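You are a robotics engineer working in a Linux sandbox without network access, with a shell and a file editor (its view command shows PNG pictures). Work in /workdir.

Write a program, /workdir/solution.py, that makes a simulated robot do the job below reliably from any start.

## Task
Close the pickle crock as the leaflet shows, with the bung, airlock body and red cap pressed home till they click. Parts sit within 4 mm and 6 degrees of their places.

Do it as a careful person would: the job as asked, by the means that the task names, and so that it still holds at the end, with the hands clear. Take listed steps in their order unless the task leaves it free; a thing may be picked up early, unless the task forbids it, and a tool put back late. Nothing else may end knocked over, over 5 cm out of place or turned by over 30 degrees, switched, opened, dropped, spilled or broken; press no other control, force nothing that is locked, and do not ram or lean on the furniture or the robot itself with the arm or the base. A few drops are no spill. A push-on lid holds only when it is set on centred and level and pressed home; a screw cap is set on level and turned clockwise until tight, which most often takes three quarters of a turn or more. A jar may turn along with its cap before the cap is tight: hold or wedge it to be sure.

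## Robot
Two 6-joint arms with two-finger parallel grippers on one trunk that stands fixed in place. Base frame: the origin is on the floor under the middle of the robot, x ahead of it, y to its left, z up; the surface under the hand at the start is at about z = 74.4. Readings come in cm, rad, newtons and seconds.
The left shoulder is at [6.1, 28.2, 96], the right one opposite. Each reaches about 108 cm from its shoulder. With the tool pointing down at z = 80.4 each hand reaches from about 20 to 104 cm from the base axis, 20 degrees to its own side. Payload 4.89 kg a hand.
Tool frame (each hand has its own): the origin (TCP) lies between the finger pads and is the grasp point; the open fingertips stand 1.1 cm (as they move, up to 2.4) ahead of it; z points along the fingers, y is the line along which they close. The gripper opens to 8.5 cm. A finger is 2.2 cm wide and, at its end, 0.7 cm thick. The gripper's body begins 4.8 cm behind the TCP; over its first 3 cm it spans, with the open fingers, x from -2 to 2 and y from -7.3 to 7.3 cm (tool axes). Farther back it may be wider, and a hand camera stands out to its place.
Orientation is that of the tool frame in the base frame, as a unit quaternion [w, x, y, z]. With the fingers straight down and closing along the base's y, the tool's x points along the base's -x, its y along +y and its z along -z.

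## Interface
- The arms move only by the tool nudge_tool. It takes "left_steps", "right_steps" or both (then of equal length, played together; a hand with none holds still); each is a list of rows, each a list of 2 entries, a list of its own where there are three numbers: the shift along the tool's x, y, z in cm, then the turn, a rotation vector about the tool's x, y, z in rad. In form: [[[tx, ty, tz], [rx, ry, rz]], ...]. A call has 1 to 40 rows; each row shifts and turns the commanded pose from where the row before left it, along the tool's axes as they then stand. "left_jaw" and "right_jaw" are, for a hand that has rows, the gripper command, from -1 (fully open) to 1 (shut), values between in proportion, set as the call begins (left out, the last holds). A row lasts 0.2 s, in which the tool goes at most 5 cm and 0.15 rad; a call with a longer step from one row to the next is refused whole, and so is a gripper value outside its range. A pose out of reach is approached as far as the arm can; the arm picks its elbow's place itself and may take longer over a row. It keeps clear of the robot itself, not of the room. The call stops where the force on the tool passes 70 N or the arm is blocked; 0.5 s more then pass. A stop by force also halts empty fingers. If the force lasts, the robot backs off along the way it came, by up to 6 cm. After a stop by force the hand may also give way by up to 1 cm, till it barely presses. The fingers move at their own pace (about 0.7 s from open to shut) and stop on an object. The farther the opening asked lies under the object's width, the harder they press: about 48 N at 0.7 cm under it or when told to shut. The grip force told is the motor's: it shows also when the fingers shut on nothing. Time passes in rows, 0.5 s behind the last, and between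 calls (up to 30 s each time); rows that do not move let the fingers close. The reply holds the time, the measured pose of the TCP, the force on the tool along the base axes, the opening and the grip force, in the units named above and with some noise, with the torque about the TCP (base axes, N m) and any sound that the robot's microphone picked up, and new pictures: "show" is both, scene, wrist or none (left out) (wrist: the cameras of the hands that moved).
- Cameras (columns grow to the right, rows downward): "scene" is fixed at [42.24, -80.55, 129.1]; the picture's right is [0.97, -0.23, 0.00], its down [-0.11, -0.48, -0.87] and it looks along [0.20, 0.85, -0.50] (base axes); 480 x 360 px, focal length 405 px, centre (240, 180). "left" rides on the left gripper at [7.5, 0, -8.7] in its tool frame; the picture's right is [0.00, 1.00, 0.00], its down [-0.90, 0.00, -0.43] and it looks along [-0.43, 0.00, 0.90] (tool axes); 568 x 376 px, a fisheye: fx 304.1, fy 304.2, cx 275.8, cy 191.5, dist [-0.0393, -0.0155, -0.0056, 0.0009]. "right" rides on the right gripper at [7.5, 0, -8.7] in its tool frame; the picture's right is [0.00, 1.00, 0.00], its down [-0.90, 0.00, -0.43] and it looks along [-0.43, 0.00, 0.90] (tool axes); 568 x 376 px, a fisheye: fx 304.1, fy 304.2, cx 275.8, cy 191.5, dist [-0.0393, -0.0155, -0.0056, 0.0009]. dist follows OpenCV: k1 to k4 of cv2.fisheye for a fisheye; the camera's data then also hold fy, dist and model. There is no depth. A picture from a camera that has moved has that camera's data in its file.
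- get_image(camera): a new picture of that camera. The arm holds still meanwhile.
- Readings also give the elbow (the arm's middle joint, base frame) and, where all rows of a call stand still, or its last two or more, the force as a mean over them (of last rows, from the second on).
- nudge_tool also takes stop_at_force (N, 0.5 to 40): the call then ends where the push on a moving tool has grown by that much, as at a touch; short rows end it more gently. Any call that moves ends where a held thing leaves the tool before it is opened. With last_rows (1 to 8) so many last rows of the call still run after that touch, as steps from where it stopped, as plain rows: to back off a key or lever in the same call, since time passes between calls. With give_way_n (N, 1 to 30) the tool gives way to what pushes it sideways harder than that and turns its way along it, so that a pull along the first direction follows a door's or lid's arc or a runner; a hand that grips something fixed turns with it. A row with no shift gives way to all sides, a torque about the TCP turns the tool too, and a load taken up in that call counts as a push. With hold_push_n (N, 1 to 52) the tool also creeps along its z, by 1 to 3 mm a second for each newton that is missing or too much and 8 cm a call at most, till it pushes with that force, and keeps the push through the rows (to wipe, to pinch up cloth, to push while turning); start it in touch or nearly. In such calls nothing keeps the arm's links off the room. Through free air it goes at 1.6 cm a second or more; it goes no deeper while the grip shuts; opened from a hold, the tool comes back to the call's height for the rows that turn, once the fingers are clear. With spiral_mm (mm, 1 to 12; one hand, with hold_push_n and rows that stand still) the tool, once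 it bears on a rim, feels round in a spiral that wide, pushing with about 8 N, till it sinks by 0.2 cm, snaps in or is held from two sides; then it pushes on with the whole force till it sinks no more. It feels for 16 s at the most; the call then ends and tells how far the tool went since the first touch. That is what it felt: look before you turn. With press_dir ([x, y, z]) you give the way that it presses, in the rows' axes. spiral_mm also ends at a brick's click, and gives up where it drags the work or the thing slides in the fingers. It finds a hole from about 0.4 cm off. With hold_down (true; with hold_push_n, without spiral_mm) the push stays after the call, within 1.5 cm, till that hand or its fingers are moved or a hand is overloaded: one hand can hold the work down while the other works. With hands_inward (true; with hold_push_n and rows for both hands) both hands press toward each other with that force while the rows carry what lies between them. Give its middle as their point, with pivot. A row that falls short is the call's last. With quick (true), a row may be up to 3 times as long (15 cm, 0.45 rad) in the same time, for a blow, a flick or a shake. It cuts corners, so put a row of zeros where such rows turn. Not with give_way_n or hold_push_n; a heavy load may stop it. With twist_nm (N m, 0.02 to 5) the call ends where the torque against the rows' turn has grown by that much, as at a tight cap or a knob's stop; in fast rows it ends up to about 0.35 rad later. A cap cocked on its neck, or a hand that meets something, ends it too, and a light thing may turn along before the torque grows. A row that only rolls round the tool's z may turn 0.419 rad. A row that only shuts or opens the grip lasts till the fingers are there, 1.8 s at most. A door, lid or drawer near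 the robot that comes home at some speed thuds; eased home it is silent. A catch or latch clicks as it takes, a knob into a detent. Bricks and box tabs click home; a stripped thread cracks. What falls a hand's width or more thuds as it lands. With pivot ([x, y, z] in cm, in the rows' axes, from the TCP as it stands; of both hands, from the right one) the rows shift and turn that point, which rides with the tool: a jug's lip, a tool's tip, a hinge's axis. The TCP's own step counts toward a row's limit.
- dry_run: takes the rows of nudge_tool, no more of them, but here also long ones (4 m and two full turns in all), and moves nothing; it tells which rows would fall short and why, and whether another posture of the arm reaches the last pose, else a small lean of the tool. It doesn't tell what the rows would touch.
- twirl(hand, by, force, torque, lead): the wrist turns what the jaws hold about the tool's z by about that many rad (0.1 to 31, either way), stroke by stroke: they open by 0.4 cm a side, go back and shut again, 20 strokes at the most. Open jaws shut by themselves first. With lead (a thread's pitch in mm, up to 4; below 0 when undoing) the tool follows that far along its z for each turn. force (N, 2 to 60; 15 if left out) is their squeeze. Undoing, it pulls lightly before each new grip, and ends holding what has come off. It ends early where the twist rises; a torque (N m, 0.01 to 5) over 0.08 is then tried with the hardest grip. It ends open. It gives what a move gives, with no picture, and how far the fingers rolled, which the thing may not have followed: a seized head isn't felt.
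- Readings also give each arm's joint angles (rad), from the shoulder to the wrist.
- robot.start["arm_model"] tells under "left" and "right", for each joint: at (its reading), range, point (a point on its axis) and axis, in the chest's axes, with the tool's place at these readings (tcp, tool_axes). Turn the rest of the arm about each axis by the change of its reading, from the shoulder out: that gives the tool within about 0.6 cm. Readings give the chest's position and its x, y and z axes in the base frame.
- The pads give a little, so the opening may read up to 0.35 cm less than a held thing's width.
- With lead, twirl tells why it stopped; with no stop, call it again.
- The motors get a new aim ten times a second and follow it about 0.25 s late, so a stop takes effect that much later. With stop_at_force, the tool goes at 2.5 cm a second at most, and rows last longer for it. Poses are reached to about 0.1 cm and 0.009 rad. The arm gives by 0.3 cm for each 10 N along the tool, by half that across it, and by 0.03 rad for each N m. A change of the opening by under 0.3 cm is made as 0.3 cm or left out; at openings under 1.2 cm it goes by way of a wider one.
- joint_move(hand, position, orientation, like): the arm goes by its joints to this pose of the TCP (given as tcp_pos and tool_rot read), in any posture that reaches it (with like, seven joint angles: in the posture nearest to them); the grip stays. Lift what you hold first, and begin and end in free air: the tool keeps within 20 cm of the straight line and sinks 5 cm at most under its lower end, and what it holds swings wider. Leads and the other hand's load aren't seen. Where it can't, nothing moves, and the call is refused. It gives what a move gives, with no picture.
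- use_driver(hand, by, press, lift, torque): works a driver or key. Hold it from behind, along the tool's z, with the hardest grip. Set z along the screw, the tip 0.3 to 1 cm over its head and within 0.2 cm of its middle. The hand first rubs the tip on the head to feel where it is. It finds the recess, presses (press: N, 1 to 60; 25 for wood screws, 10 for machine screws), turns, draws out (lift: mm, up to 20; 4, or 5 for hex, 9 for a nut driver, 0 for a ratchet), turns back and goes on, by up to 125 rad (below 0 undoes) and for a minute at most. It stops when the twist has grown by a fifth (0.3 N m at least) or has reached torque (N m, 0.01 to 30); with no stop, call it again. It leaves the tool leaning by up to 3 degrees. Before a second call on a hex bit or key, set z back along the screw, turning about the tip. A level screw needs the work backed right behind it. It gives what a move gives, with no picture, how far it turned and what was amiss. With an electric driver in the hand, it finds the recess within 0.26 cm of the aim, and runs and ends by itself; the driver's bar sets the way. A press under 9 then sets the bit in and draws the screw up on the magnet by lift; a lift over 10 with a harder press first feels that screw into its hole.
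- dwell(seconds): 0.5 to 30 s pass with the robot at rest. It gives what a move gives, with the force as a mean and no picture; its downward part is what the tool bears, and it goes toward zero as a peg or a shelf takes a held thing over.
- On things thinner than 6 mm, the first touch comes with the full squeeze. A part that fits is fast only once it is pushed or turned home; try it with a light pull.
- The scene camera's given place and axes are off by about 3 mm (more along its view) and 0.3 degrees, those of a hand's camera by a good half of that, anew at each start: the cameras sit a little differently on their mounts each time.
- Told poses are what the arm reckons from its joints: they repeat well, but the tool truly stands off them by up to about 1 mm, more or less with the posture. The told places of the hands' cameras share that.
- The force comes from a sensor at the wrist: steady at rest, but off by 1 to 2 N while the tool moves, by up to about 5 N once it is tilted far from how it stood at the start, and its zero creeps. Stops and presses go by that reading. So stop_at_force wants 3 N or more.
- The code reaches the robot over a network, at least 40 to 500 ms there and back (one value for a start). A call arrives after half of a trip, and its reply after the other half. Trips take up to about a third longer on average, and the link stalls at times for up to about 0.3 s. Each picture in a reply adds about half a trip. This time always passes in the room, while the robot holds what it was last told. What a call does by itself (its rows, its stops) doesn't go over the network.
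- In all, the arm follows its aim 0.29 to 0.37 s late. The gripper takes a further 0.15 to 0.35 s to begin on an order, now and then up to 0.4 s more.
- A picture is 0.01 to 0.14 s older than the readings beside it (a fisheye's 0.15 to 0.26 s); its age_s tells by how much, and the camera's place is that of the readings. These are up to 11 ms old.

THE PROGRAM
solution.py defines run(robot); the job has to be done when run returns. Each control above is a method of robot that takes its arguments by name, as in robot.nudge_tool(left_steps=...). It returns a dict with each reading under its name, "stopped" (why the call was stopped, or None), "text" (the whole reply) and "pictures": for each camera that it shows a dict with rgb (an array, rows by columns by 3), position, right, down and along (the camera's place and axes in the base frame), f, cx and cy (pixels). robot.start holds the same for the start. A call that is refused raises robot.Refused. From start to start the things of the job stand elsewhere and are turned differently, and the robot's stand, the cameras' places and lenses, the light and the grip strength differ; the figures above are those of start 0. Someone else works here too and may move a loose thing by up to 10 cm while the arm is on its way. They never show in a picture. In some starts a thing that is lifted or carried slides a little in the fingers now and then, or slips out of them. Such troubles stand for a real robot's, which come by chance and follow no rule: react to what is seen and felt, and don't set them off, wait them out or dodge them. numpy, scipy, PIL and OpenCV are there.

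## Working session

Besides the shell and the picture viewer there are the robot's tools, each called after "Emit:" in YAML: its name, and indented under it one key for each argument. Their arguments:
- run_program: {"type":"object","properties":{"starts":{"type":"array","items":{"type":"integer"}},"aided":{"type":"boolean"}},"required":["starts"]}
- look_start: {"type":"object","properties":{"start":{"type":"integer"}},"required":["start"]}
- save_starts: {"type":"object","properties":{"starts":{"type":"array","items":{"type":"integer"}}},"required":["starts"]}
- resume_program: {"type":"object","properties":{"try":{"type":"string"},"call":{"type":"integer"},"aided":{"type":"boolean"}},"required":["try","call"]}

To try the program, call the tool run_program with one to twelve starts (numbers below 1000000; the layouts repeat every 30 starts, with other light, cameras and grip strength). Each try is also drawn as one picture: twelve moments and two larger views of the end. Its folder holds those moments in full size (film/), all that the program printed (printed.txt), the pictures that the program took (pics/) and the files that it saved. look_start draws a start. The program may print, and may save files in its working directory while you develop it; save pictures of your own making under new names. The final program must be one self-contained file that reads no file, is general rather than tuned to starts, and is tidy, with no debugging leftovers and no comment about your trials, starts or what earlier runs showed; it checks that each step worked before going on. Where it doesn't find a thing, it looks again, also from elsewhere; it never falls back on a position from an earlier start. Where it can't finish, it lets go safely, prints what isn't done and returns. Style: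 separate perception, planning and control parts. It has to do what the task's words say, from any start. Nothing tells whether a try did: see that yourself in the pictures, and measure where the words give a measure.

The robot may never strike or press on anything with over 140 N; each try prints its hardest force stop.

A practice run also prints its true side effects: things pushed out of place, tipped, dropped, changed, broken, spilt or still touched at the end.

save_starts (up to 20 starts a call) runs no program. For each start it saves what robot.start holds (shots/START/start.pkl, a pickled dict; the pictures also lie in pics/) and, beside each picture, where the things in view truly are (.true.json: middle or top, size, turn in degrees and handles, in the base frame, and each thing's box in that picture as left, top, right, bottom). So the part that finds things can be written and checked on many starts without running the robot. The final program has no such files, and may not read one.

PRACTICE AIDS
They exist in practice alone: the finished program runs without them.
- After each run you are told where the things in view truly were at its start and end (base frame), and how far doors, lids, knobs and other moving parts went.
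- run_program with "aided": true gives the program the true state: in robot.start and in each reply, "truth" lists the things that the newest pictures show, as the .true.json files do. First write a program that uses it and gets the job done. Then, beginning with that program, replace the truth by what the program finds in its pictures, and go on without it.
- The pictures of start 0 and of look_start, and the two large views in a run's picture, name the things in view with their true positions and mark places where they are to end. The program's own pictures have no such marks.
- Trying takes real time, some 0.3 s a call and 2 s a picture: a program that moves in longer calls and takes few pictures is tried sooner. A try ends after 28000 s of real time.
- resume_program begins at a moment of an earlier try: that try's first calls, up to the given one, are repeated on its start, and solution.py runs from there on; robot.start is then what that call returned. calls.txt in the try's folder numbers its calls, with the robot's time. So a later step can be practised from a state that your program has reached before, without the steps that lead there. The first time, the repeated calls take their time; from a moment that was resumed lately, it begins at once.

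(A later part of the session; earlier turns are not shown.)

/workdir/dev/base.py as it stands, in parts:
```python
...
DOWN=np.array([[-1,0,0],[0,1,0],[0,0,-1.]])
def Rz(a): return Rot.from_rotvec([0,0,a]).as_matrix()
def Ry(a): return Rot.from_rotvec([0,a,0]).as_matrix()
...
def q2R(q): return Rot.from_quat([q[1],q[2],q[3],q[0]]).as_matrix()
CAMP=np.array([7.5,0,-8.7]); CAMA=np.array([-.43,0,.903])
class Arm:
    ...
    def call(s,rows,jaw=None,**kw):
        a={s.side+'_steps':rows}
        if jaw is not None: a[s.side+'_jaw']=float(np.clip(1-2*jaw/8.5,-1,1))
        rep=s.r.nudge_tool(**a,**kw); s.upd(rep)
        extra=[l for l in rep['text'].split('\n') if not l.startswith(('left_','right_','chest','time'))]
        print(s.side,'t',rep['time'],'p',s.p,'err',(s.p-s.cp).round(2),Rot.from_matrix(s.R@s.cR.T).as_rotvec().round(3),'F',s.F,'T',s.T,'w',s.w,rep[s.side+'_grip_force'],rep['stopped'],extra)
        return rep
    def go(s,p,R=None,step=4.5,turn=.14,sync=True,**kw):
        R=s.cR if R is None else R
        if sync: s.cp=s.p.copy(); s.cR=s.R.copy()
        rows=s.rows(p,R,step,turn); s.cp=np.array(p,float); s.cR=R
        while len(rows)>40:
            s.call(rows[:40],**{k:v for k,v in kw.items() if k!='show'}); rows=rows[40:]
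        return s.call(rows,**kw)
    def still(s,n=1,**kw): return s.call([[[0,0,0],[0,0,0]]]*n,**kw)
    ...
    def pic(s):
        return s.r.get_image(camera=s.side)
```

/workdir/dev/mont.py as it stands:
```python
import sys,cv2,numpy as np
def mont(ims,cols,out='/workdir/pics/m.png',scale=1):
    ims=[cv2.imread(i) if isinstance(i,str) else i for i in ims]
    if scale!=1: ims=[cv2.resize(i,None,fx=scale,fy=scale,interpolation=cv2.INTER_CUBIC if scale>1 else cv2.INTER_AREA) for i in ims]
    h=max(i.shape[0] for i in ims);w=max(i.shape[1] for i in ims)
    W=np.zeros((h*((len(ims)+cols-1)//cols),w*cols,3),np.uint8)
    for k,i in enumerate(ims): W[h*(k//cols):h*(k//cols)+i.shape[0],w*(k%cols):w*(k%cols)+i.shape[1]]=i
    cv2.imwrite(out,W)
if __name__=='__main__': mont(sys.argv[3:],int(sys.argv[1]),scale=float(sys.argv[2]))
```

View /workdir/pics/m.png

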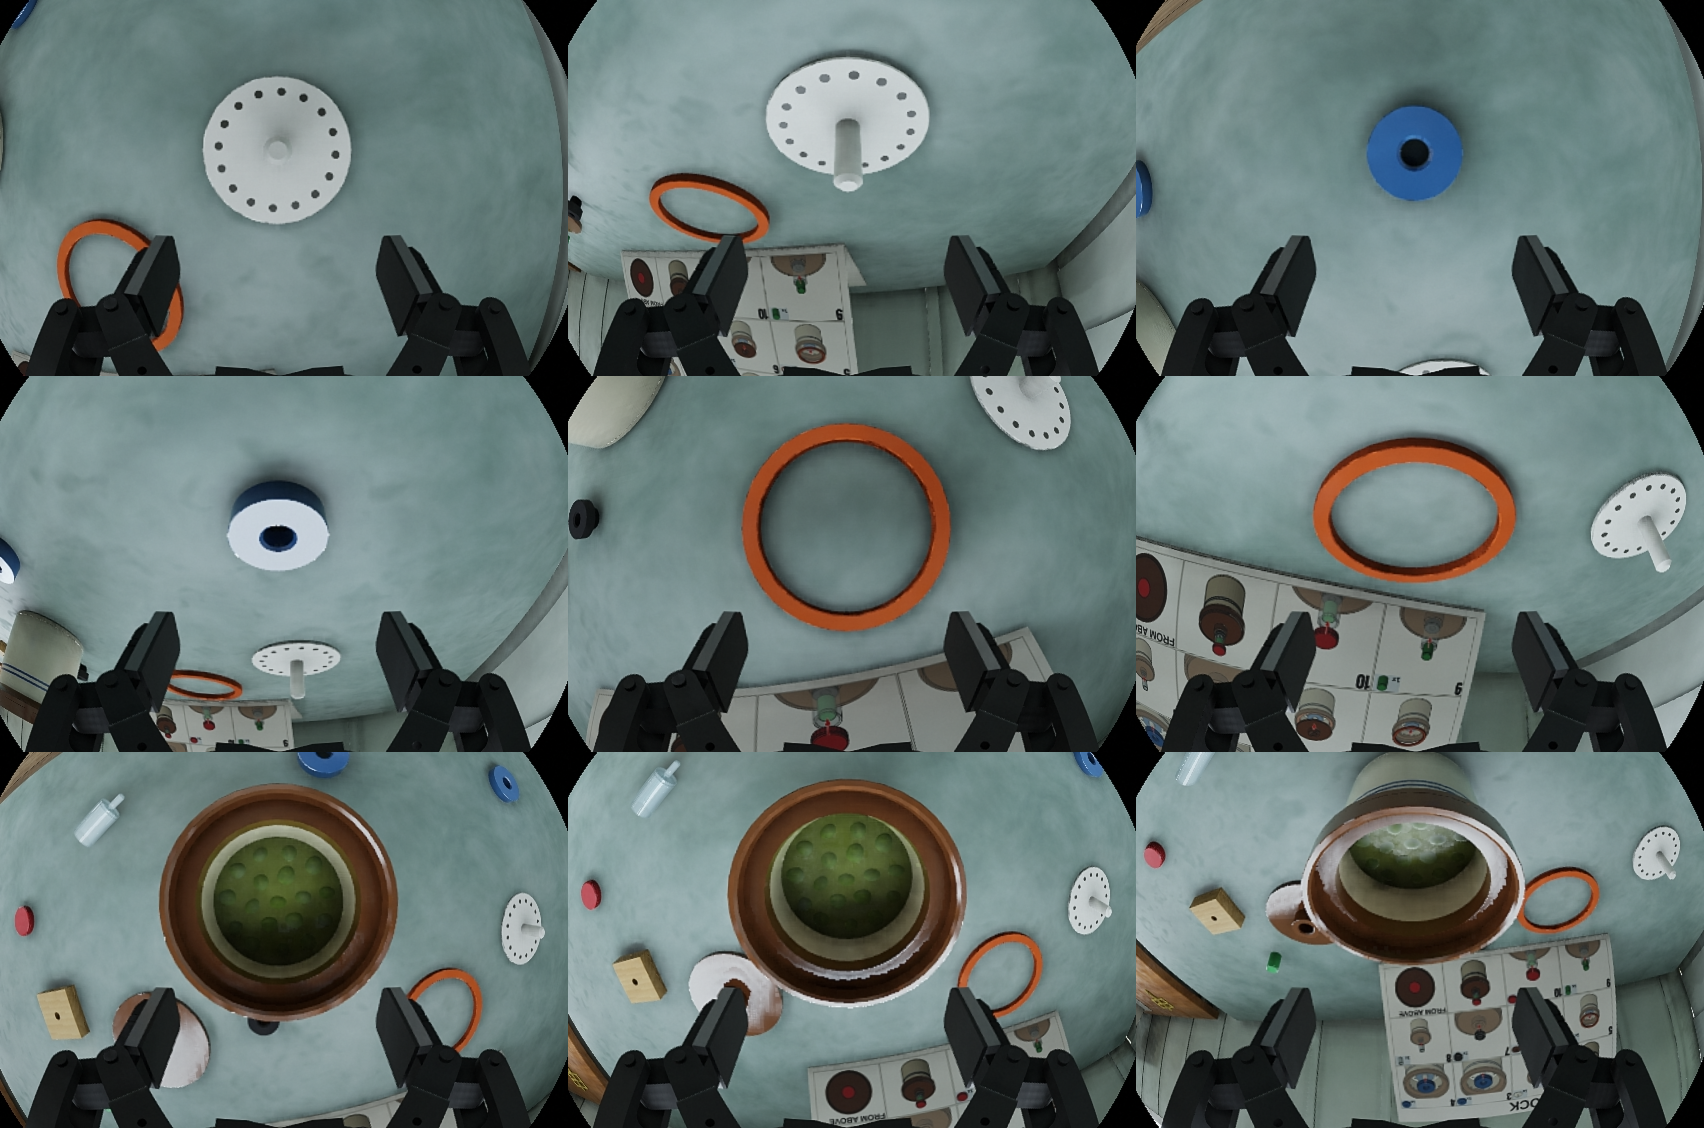

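View /workdir/pics/m2.png

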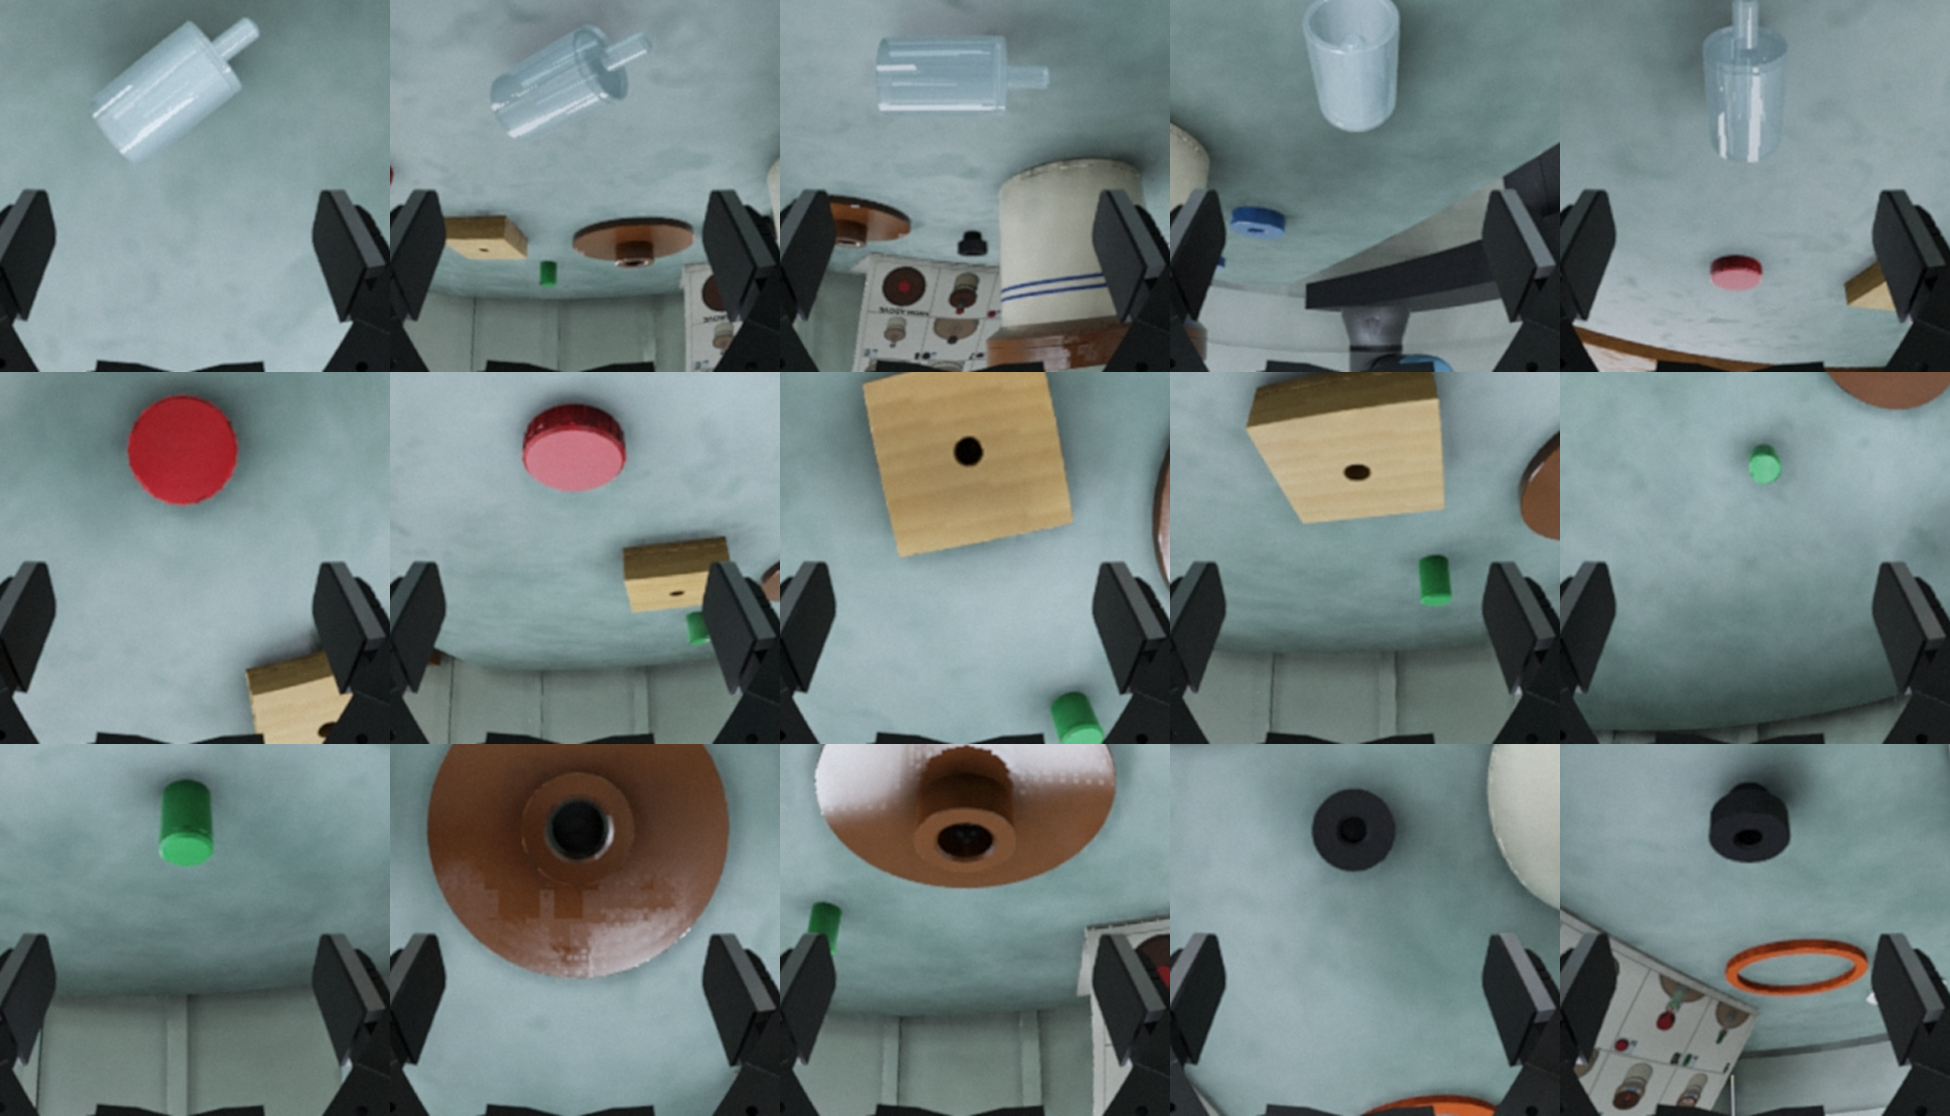

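```bash
cd /workdir; cat > dev/cam.py <<'E'
import numpy as np,cv2
from scipy import ndimage as ndi
def proj(c,P):
    d=np.asarray(P,float)-c['position']; x=d@c['right'];y=d@c['down'];z=d@c['along']
    if c.get('model')=='fisheye':
        r=np.hypot(x,y)+1e-9; th=np.arctan2(r,z); k=c['dist']; t2=th*th
        td=th*(1+t2*(k[0]+t2*(k[1]+t2*(k[2]+t2*k[3]))))
        return np.stack([c['cx']+c['f']*td*x/r,c['cy']+c['fy']*td*y/r],-1)
    return np.stack([c['cx']+c['f']*x/z,c['cy']+c['f']*y/z],-1)
def samp(im,uv):
    s=uv.shape[:-1]; m=uv.reshape(-1,s[-1],2).astype(np.float32)
    return cv2.remap(im,m[...,0],m[...,1],cv2.INTER_LINEAR,borderMode=cv2.BORDER_REPLICATE).reshape(*s,-1)
E
cat > dev/hough.py <<'E'
from cam import *
from mont import mont
import pickle
v=pickle.load(open('/workdir/runs/004_start0/views.pkl','rb'))
O={'pickle crock':([63.6,4.4],8,(5,15.5)),'brine plate':([66,39.9],6,(-.5,5.5)),'crock weight':([44.4,37.7],3.5,(-.5,2.5)),'crock gasket':([77.9,25.5],7.5,(-.5,2)),'crock lid':([80.6,-10.4],7.5,(-.5,3.5)),'rubber bung':([76.2,2.9],2.2,(-.5,3)),'airlock float':([91.5,-20.3],1.6,(-.5,4)),'airlock cap':([64.7,-33],2.6,(-.5,2))}
ims=[]
for n,(c,R,(z0,z1)) in O.items():
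    r=np.arange(.3,R,.03);z=np.arange(z0,z1,.05);a=np.linspace(0,2*np.pi,72,endpoint=False)
    H=[]
    for p in v[n]:
        im=np.log(p['rgb'].astype(np.float32)+8)
        P=np.stack(np.broadcast_arrays(c[0]+r[None,:,None]*np.cos(a),c[1]+r[None,:,None]*np.sin(a),74.42+z[:,None,None]),-1)
        uv=proj(p,P)-.5; t=np.roll(uv,-1,2)-np.roll(uv,1,2); nn=t[...,::-1]*[1,-1]; nn/=np.linalg.norm(nn,axis=-1,keepdims=True)
        g=np.stack([np.linalg.norm(samp(im,(uv+nn)[i])-samp(im,(uv-nn)[i]),axis=-1) for i in range(len(z))])
        H.append(np.sqrt(g).mean(-1))
    H=np.mean(H,0); pk=np.argwhere((H==ndi.maximum_filter(H,(9,7))))
    pk=sorted(pk,key=lambda k:-H[tuple(k)])[:12 if n=='pickle crock' else 6]
    print(n,[(round(float(r[j]),2),round(float(z[i]),2),round(float(H[i,j]),2)) for i,j in pk])
# side rectifications
def side(p,c,half,z0,z1,s):
    d=np.array(c)-p['position'][:2]; d/=np.linalg.norm(d); e=np.array([d[1],-d[0]])
    u,w=np.meshgrid(np.arange(-half,half,1/s),np.arange(z1,z0,-1/s))
    im=samp(p['rgb'],proj(p,np.stack([c[0]+u*e[0],c[1]+u*e[1],74.42+w],-1))-.5)[...,::-1].copy()
    im=(255*(im/255)**.6).astype(np.uint8)
    for k in np.arange(-half,half+.1,.5):
        for m in np.arange(z0,z1,.5): cv2.circle(im,(int((k+half)*s),int((z1-m)*s)),2 if k%1==0 and m%1==0 else 1,(0,0,255) if m==0 or k==0 else (0,255,255),-1)
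    return im
ims=[side(v['rubber bung'][1],[76.2,2.9],3,-1,5,90),side(v['airlock body'][2],[76.2,2.9],3,-1,5,90),side(v['brine plate'][1],[66,39.9],3,-.5,6,90),side(v['crock lid'][1],[80.6,-10.4],3,-1,5,90)]
for k in (0,2):
    p=v['airlock body'][k]; a=np.radians(-142-90); e=np.array([np.cos(a),np.sin(a),0]); c=np.array([52.7,-16.5,76.17]); f=np.cross(e,c-p['position']);f/=np.linalg.norm(f)
    u,w=np.meshgrid(np.arange(-4,4,1/68),np.arange(-3,3,1/68))
    im=samp(p['rgb'],proj(p,c+u[...,None]*e+w[...,None]*f)-.5)[...,::-1].copy()
    for i in range(16):
        for j in range(12): cv2.circle(im,(i*34,j*34),1,(0,0,255) if i==8 or j==6 else (0,255,255),-1)
    ims.append(im)
mont(ims,3)
E
python3 dev/hough.py
```

```text
pickle crock [(7.08, 14.7, 0.74), (5.52, 11.6, 0.69), (5.46, 7.7, 0.68), (6.72, 14.85, 0.66), (6.48, 15.35, 0.65), (6.48, 14.7, 0.65), (5.1, 11.9, 0.65), (5.1, 8.0, 0.64), (6.93, 12.0, 0.62), (4.95, 13.9, 0.61), (5.07, 13.65, 0.61), (7.5, 13.6, 0.6)]
brine plate [(5.34, 0.7, 0.52), (4.98, 0.65, 0.43), (5.1, 0.1, 0.38), (0.33, 0.25, 0.37), (3.99, 0.9, 0.36), (5.04, 1.95, 0.35)]
crock weight [(0.87, 1.9, 0.88), (0.69, 1.65, 0.87), (0.63, 2.3, 0.73), (0.3, 1.15, 0.64), (1.14, -0.3, 0.62), (0.69, 0.25, 0.61)]
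crock gasket [(5.43, 1.05, 0.78), (5.79, 0.05, 0.73), (5.22, 0.6, 0.72), (5.46, 0.4, 0.72), (5.97, -0.5, 0.65), (6.18, -0.2, 0.63)]
crock lid [(1.08, 2.6, 1.02), (1.14, 1.75, 0.73), (6.78, 0.7, 0.73), (1.17, 0.85, 0.71), (1.26, -0.3, 0.71), (0.48, 2.05, 0.63)]
rubber bung [(0.48, 2.25, 0.94), (1.71, 2.35, 0.8), (1.83, 1.25, 0.73), (0.54, -0.5, 0.69), (0.51, 1.45, 0.66), (0.42, 2.9, 0.62)]
airlock float [(1.02, -0.2, 0.54), (1.11, 2.9, 0.53), (1.26, 1.25, 0.44), (1.02, 1.55, 0.43), (1.23, 0.55, 0.43), (0.78, 1.75, 0.41)]
airlock cap [(2.07, 1.25, 0.53), (2.28, 0.05, 0.53), (2.4, 0.2, 0.53), (2.19, 0.5, 0.47), (2.37, 0.7, 0.45), (0.9, -0.3, 0.3)]
```

View /workdir/pics/m.png

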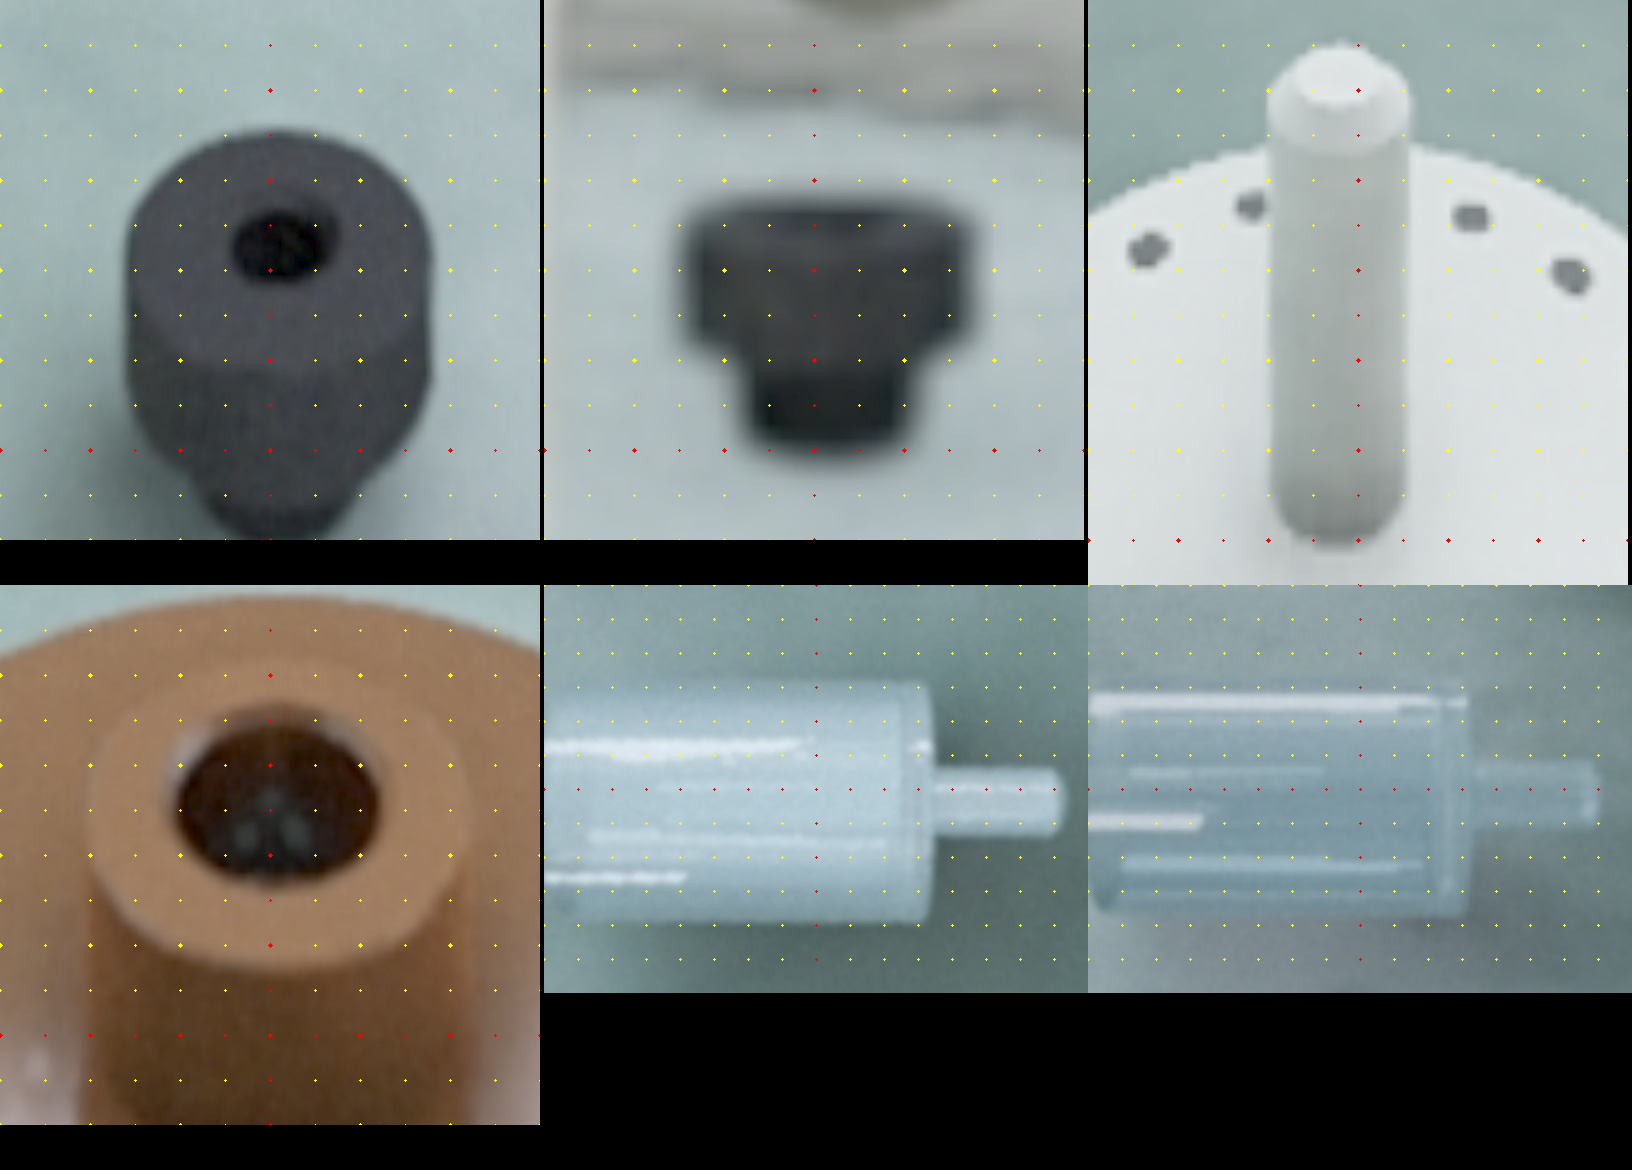

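```bash
cd /workdir; pip list 2>/dev/null | head -40; cat > dev/c1.py <<'E'
from cam import *
from base import *
from mont import mont
ims=[]
for s in range(8):
    st=pickle.load(open(f'/workdir/shots/{s}/start.pkl','rb'))
    for h in ('left','right'):
        c=st['pictures'][h];R=q2R(st[h+'_tool_rot']);p=np.array(st[h+'_tcp_pos'])
        print(s,h,(R.T@(c['position']-p)).round(2),(R.T@c['along']).round(3),(R.T@c['right']).round(3),c['f'],c['fy'],c['cx'],c['cy'],c['dist'],c['rgb'].shape)
        y,z=np.meshgrid(np.arange(-8,8,1/30),np.arange(2,-5,-1/30))
        im=samp(c['rgb'],proj(c,p+np.stack([y*0+1.1,y,z],-1)@R.T)-.5)[...,::-1]
        im=(255*(im/255)**.6).astype(np.uint8)
        for yy in (-4.25,4.25): cv2.circle(im,(int((yy+8)*30),int(.9*30)),2,(0,0,255),-1)
        ims.append(im)
mont(ims,4)
E
python3 dev/c1.py
cat > dev/p3.py <<'E'
def run(robot):
    L=Arm(robot,'left');R=Arm(robot,'right')
    out=[]
    def snap(tag):
        out.append((tag,R.p.copy(),R.R.copy(),R.w,R.q,L.pic()['pictures']['left'],R.pic()['pictures']['right']))
    R.go([55,-16,102],DOWN)
    Rv=Rz(-np.pi/2)@Ry(-1.13)@DOWN
    L.go(np.array([55,-16,113])-Rv@(CAMA*42+CAMP),Rv); L.still()
    snap('side')
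    R.go([55,-16,102],Rz(-np.pi/2)@DOWN)
    for w in (8.5,7,5.8,4.5,3.4,2.2,1.2,0):
        R.still(5,jaw=w); snap('front')
    pickle.dump(out,open('views.pkl','wb'))
E
cat dev/base.py dev/p3.py > solution.py
```

```text
0 left [ 7.39  0.04 -8.64] [-0.429  0.     0.903] [0.001 1.    0.   ] 304.1 304.2 275.8 191.5 [-0.0393 -0.0155 -0.0056  0.0009] (376, 568, 3)
0 right [ 7.67  0.09 -8.81] [-0.43   0.     0.903] [ 0.001  1.    -0.   ] 304.1 304.2 275.8 191.5 [-0.0393 -0.0155 -0.0056  0.0009] (376, 568, 3)
1 left [ 7.4   0.04 -8.65] [-0.43  -0.001  0.903] [0.001 1.    0.002] 304.1 304.2 275.8 191.5 [-0.0393 -0.0155 -0.0056  0.0009] (376, 568, 3)
1 right [ 7.64  0.09 -8.8 ] [-0.43  -0.002  0.903] [-0.001  1.     0.002] 304.1 304.2 275.8 191.5 [-0.0393 -0.0155 -0.0056  0.0009] (376, 568, 3)
2 left [ 7.4   0.01 -8.63] [-0.43   0.002  0.903] [ 0.001  1.    -0.002] 304.1 304.2 275.8 191.5 [-0.0393 -0.0155 -0.0056  0.0009] (376, 568, 3)
2 right [ 7.67  0.07 -8.78] [-0.43   0.001  0.903] [ 0.     1.    -0.001] 304.1 304.2 275.8 191.5 [-0.0393 -0.0155 -0.0056  0.0009] (376, 568, 3)
3 left [ 7.41  0.04 -8.67] [-0.43   0.     0.903] [-0.001  1.    -0.001] 304.1 304.2 275.8 191.5 [-0.0393 -0.0155 -0.0056  0.0009] (376, 568, 3)
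3 right [ 7.65  0.06 -8.8 ] [-0.43   0.     0.903] [-0.     1.    -0.001] 304.1 304.2 275.8 191.5 [-0.0393 -0.0155 -0.0056  0.0009] (376, 568, 3)
4 left [ 7.41  0.04 -8.62] [-0.43  -0.002  0.903] [-0.002  1.     0.001] 304.1 304.2 275.8 191.5 [-0.0393 -0.0155 -0.0056  0.0009] (376, 568, 3)
4 right [ 7.67  0.09 -8.77] [-0.431  0.     0.902] [-0.001  1.    -0.001] 304.1 304.2 275.8 191.5 [-0.0393 -0.0155 -0.0056  0.0009] (376, 568, 3)
5 left [ 7.4   0.03 -8.63] [-0.43   0.001  0.903] [ 0.     1.    -0.001] 304.1 304.2 275.8 191.5 [-0.0393 -0.0155 -0.0056  0.0009] (376, 568, 3)
5 right [ 7.65  0.03 -8.82] [-0.431  0.002  0.902] [ 0.001  1.    -0.001] 304.1 304.2 275.8 191.5 [-0.0393 -0.0155 -0.0056  0.0009] (376, 568, 3)
6 left [ 7.38  0.03 -8.64] [-0.43  -0.     0.903] [0. 1. 0.] 304.1 304.2 275.8 191.5 [-0.0393 -0.0155 -0.0056  0.0009] (376, 568, 3)
6 right [ 7.66  0.07 -8.8 ] [-0.431  0.001  0.902] [0.001 1.    0.   ] 304.1 304.2 275.8 191.5 [-0.0393 -0.0155 -0.0056  0.0009] (376, 568, 3)
7 left [ 7.42  0.04 -8.66] [-0.43   0.     0.903] [0. 1. 0.] 304.1 304.2 275.8 191.5 [-0.0393 -0.0155 -0.0056  0.0009] (376, 568, 3)
7 right [ 7.67  0.08 -8.83] [-0.43   0.     0.903] [-0.001  1.    -0.   ] 304.1 304.2 275.8 191.5 [-0.0393 -0.0155 -0.0056  0.0009] (376, 568, 3)
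```

View /workdir/pics/m.png

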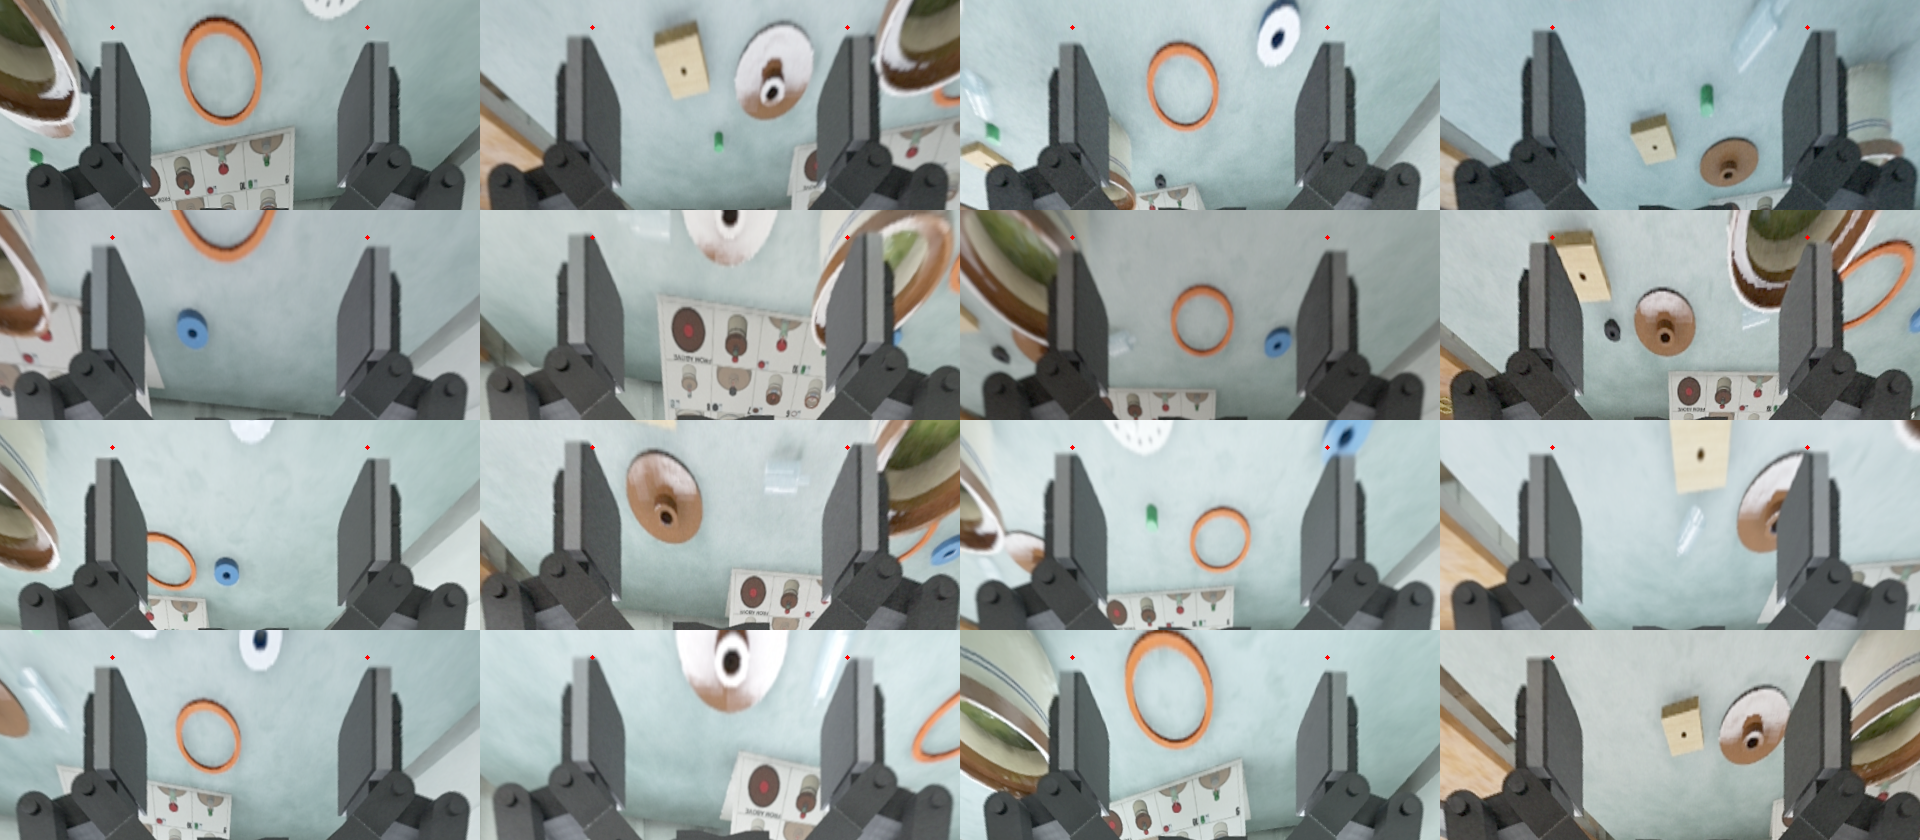

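Emit:
run_program:
  starts: [0]
  aided: true

```text
start 0: the program ran to its end; ended at 32 s after 30 calls; force stops 0; side effects: none; picture: runs/005_start0/film.png
truly, at the start (base frame, cm): pickle crock middle [63.6, 4.4, 81.7], turned 102.0 degrees; brine plate middle [66.0, 39.9, 76.9], turned -27.0 degrees; crock weight middle [46.6, 9.5, 75.3], turned -165.0 degrees; crock weight middle [44.4, 37.7, 75.3], turned 55.0 degrees; crock gasket middle [77.9, 25.5, 74.9], turned -81.0 degrees; crock lid middle [80.6, -10.4, 75.9], turned 19.0 degrees; airlock float middle [91.5, -20.3, 76.0], turned 44.0 degrees; rubber bung middle [76.2, 2.9, 75.7], turned 62.0 degrees; airlock body middle [52.7, -16.5, 76.2], turned -142.0 degrees; airlock cap middle [64.7, -33.0, 75.1], turned 16.0 degrees; airlock holder middle [77.9, -25.9, 75.6], turned -79.0 degrees
truly, at the end (base frame, cm): pickle crock middle [63.6, 4.4, 81.7], turned 102.0 degrees; brine plate middle [66.0, 39.9, 76.9], turned -27.0 degrees; crock weight middle [46.6, 9.5, 75.3], turned -165.0 degrees; crock weight middle [44.4, 37.7, 75.3], turned 55.0 degrees; crock gasket middle [77.9, 25.5, 74.9], turned -81.0 degrees; crock lid middle [80.6, -10.4, 75.9], turned 19.0 degrees; airlock float middle [91.5, -20.3, 76.0], turned 44.0 degrees; rubber bung middle [76.2, 2.9, 75.7], turned 62.0 degrees; airlock body middle [52.7, -16.5, 76.2], turned -142.0 degrees; airlock cap middle [64.7, -33.0, 75.1], turned 16.0 degrees; airlock holder middle [77.9, -25.9, 75.6], turned -79.0 degrees
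right t 1.4 p [ 55.03 -16.03 102.01] err [ 0.03 -0.03  0.01] [0.    0.002 0.002] F [0.  0.2 0.4] T [-0.04 -0.01  0.  ] w 8.51 0.1 None ["right joints allow a turn about the tool's z of: [2.793, -3.316]"]
left t 5.1 p [ 55.03  14.9  115.89] err [ 0.03 -0.04 -0.03] [-0.003 -0.003  0.003] F [-0.6 -0.5  2.7] T [ 0.33 -0.08 -0.05] w 8.51 0.1 None ["left joints allow a turn about the tool's z of: [1.047, -4.887]"]
left t 6.2 p [ 55.04  14.92 115.89] err [ 0.04 -0.02 -0.03] [-0.004 -0.002  0.003] F [-1.1 -0.6  3.1] T [ 0.37 -0.12  0.03] w 8.51 0.0 None ["left joints allow a turn about the tool's z of: [1.047, -4.887]"]
right t 9.9 p [ 55.02 -15.99 101.99] err [ 0.02  0.01 -0.01] [-0.     0.003 -0.001] F [0.1 0.3 0.6] T [-0.07  0.02 -0.01] w 8.51 0.0 None ["right joints allow a turn about the tool's z of: [1.222, -4.887]"]
right t 11.8 p [ 55.02 -15.99 101.99] err [ 0.02  0.01 -0.01] [-0.     0.003 -0.   ] F [0.1 0.3 0.2] T [-0.07  0.02 -0.01] w 8.51 0.1 None ["right joints allow a turn about the tool's z of: [1.222, -4.887]"]
right t 14.7 p [ 55.02 -15.99 101.99] err [ 0.02  0.01 -0.01] [-0.     0.003 -0.   ] F [0.1 0.4 0.3] T [-0.07  0.02  0.  ] w 7.04 0.0 None ["right joints allow a turn about the tool's z of: [1.222, -4.887]"]
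right t 17.6 p [ 55.02 -15.99 101.99] err [ 0.02  0.01 -0.01] [-0.     0.003 -0.   ] F [0.1 0.  0.1] T [-0.02  0.02  0.  ] w 5.83 0.0 None ["right joints allow a turn about the tool's z of: [1.222, -4.887]"]
right t 20.2 p [ 55.02 -15.99 101.99] err [ 0.02  0.01 -0.01] [-0.     0.003 -0.   ] F [0.  0.  0.2] T [-0.02  0.01 -0.01] w 4.52 0.0 None ["right joints allow a turn about the tool's z of: [1.222, -4.887]"]
right t 22.9 p [ 55.02 -15.99 101.99] err [ 0.02  0.01 -0.01] [-0.     0.003 -0.   ] F [0.1 0.1 0.2] T [-0.04  0.03  0.  ] w 3.44 0.1 None ["right joints allow a turn about the tool's z of: [1.222, -4.887]"]
right t 25.6 p [ 55.02 -15.99 101.99] err [ 0.02  0.01 -0.01] [-0.     0.003 -0.   ] F [0.1 0.3 0.2] T [-0.06  0.03 -0.01] w 2.23 0.0 None ["right joints allow a turn about the tool's z of: [1.222, -4.887]"]
right t 28.4 p [ 55.02 -15.99 101.99] err [ 0.02  0.01 -0.01] [-0.     0.003 -0.   ] F [0.1 0.1 0.3] T [-0.04  0.02 -0.01] w 1.24 0.1 None ["right joints allow a turn about the tool's z of: [1.222, -4.887]"]
right t 31.2 p [ 55.02 -15.99 101.99] err [ 0.02  0.01 -0.01] [-0.     0.003 -0.   ] F [-0.1  0.3  0.2] T [-0.07  0.    0.  ] w 0.0 35.5 None ["right joints allow a turn about the tool's z of: [1.222, -4.887]"]
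```

```bash
cd /workdir; cat > dev/c2.py <<'E'
from cam import *
from base import *
from mont import mont
v=pickle.load(open('/workdir/runs/005_start0/views.pkl','rb'))
ims=[]
def rect(k,ax,h,z0,z1,s,off=0,g=2):
    tag,p,R,w,q,c,_=v[k]
    u,z=np.meshgrid(np.arange(-h,h,1/s),np.arange(z0,z1,1/s))
    P=np.stack([u,u*0+off,z] if ax==0 else [u*0+off,u,z],-1)
    im=samp(c['rgb'],proj(c,p+P@R.T)-.5)[...,::-1]; im=(255*(im/255)**.55).astype(np.uint8)
    for a in range(-h,h,g):
        for b in range(z0,z1,g): cv2.circle(im,(int((a+h)*s),int((b-z0)*s)),2 if a%10==0 or b%10==0 else 1,(0,0,255) if a==0 or b==0 else (0,255,255),-1)
    return im
a=[rect(0,0,16,-32,4,22),rect(1,1,16,-32,4,22)]
mont(a,2)
mont([rect(k,1,8,-10,4,32,1.1,1) for k in (1,3,5,6,7,8)],3,'/workdir/pics/m2.png')
E
python3 dev/c2.py
```

```text
(no output)
```

View /workdir/pics/m.png

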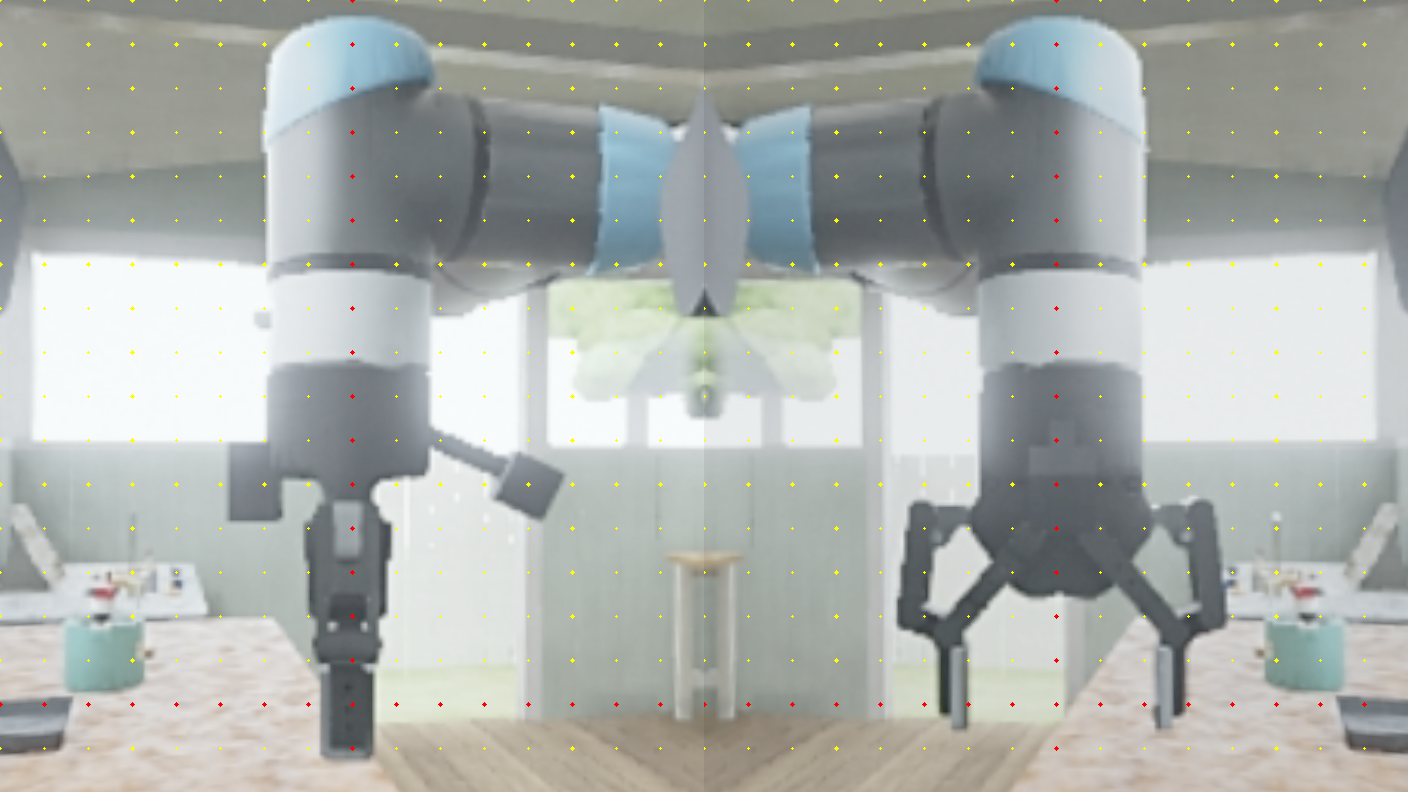

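View /workdir/pics/m2.png

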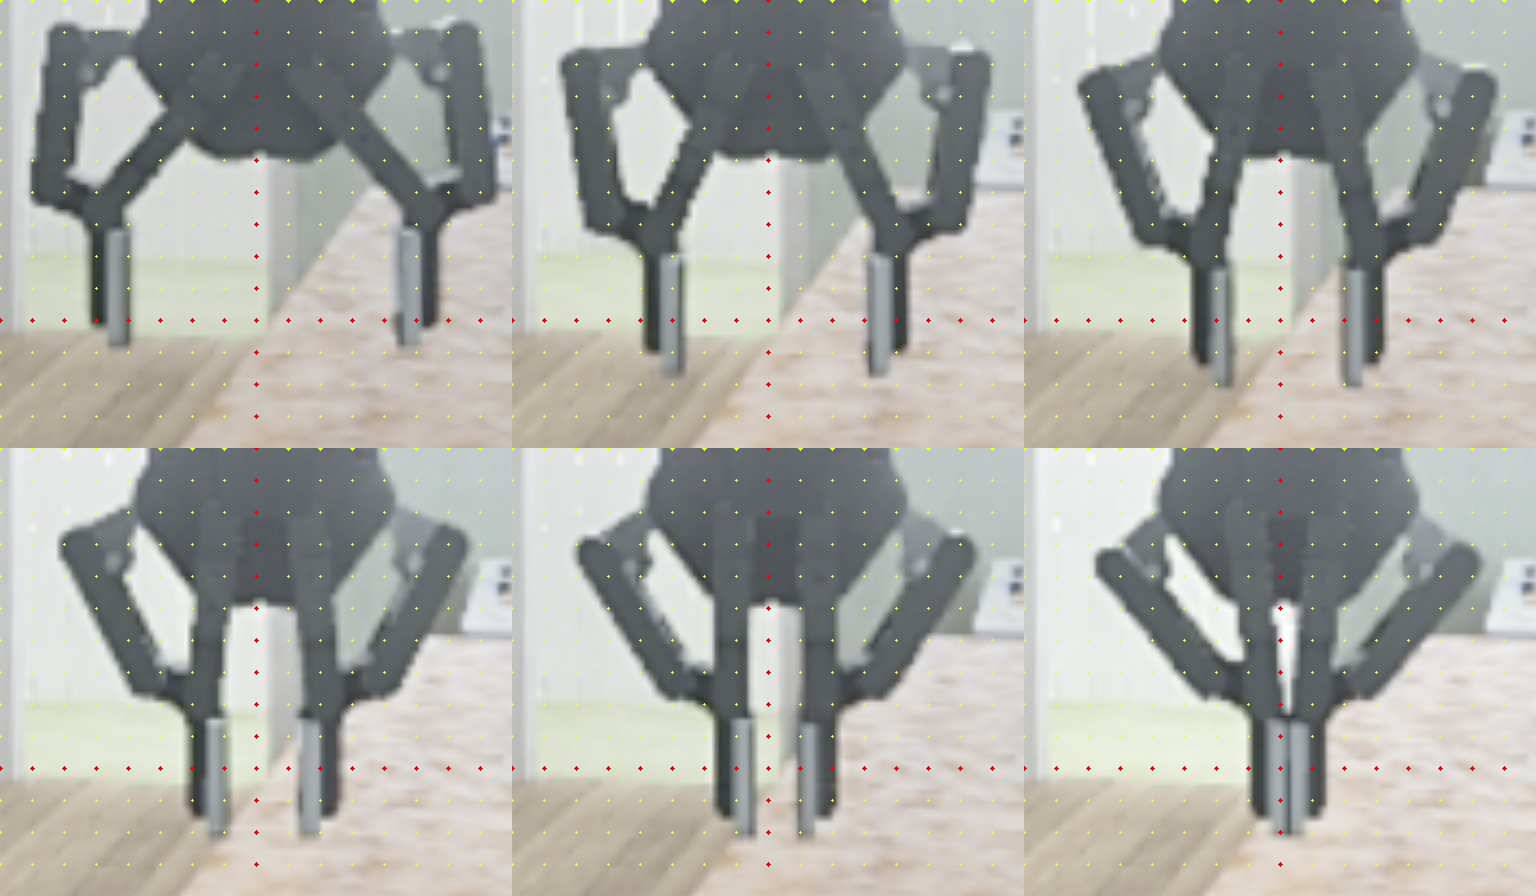

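```bash
cd /workdir; python3 - <<'E'
s=open('dev/base.py').read()
s=s.replace("('left_','right_','chest','time')","('left_','right_','chest','time','left joints','right joints')")
s=s.replace("print(s.side,'t',rep['time'],'p',s.p,'err',(s.p-s.cp).round(2),Rot.from_matrix(s.R@s.cR.T).as_rotvec().round(3),'F',s.F,'T',s.T,'w',s.w,rep[s.side+'_grip_force'],rep['stopped'],extra)",
"if kw or extra or jaw is not None or np.linalg.norm(s.F)>4: print(s.side[0],rep['time'],'p',s.p,'e',(s.p-s.cp).round(2),Rot.from_matrix(s.R@s.cR.T).as_rotvec().round(3),'F',s.F,'T',s.T,'w',s.w,rep[s.side+'_grip_force'],extra or '')")
s+='''
def tip(w): return 2.4-5.7+np.sqrt(5.7**2-(w/2-.65)**2)
def tr(A,name):
    r=[t for t in A.rep['truth'] if t['name']==name]
    print('   TRUE',name,[(t['centre'],t['tilt'],t['foot_top_z']) for t in r]); return r
'''
open('dev/base.py','w').write(s)
E
cat > dev/p4.py <<'E'
def run(robot):
    L=Arm(robot,'left');R=Arm(robot,'right')
    TT=robot.start['truth']
    T={t['name']:np.array(t['centre']) for t in TT}
    z0=[t for t in TT if t['name']=='pickle crock'][0]['foot_top_z'][0]+.02
    C=T['pickle crock'][:2]
    def pp(A,name,xy,w,h,seat,off=(0,0),yaw=0,hover=15.5,press=None,rel=.8,yaw2=None):
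        print('==',name)
        Rg=Rz(yaw)@DOWN; xy=np.array(xy[:2])+off; dz=h+tip(w)
        A.go([*xy,z0+29],Rg,jaw=w+2); A.go([*xy,z0+dz+3]); A.go([*xy,z0+dz]); A.still(1,jaw=0)
        A.go([*xy,z0+29],show='wrist'); tr(A,name)
        c=C+off
        if yaw2 is not None: Rg=Rz(yaw2)@DOWN
        A.go([*c,z0+29],Rg); A.go([*c,z0+hover+dz],Rg); A.go([*c,z0+hover+dz],Rg,show='wrist'); tr(A,name)
        A.go([*c,z0+seat+dz],step=.4,stop_at_force=5,show='wrist'); print('  bottom at',A.p[2]-dz-z0); tr(A,name)
        if press:
            for f in press: A.still(8,hold_push_n=f); print('  bottom at',A.p[2]-dz-z0);tr(A,name)
        A.still(1,jaw=w+rel); A.go([*c,z0+29],show='wrist'); tr(A,name)
    pp(L,'brine plate',T['brine plate'],1.6,2.8,5)
    for t in TT:
        if t['name']=='crock weight': pp(L,t['name'],t['centre'],5.8,.5,5,rel=.5)
    pp(L,'crock gasket',T['crock gasket'],1.2,.25,11,off=(0,6.1))
    L.go([50,35,105])
    pp(R,'crock lid',T['crock lid'],4.2,1.2,11)
    pp(R,'rubber bung',T['rubber bung'],3.4,1.35,13,yaw=1.57+.8,yaw2=0,hover=17.5,press=(15,30,45))
E
cat dev/base.py dev/p4.py > solution.py
```

```text
(no output)
```

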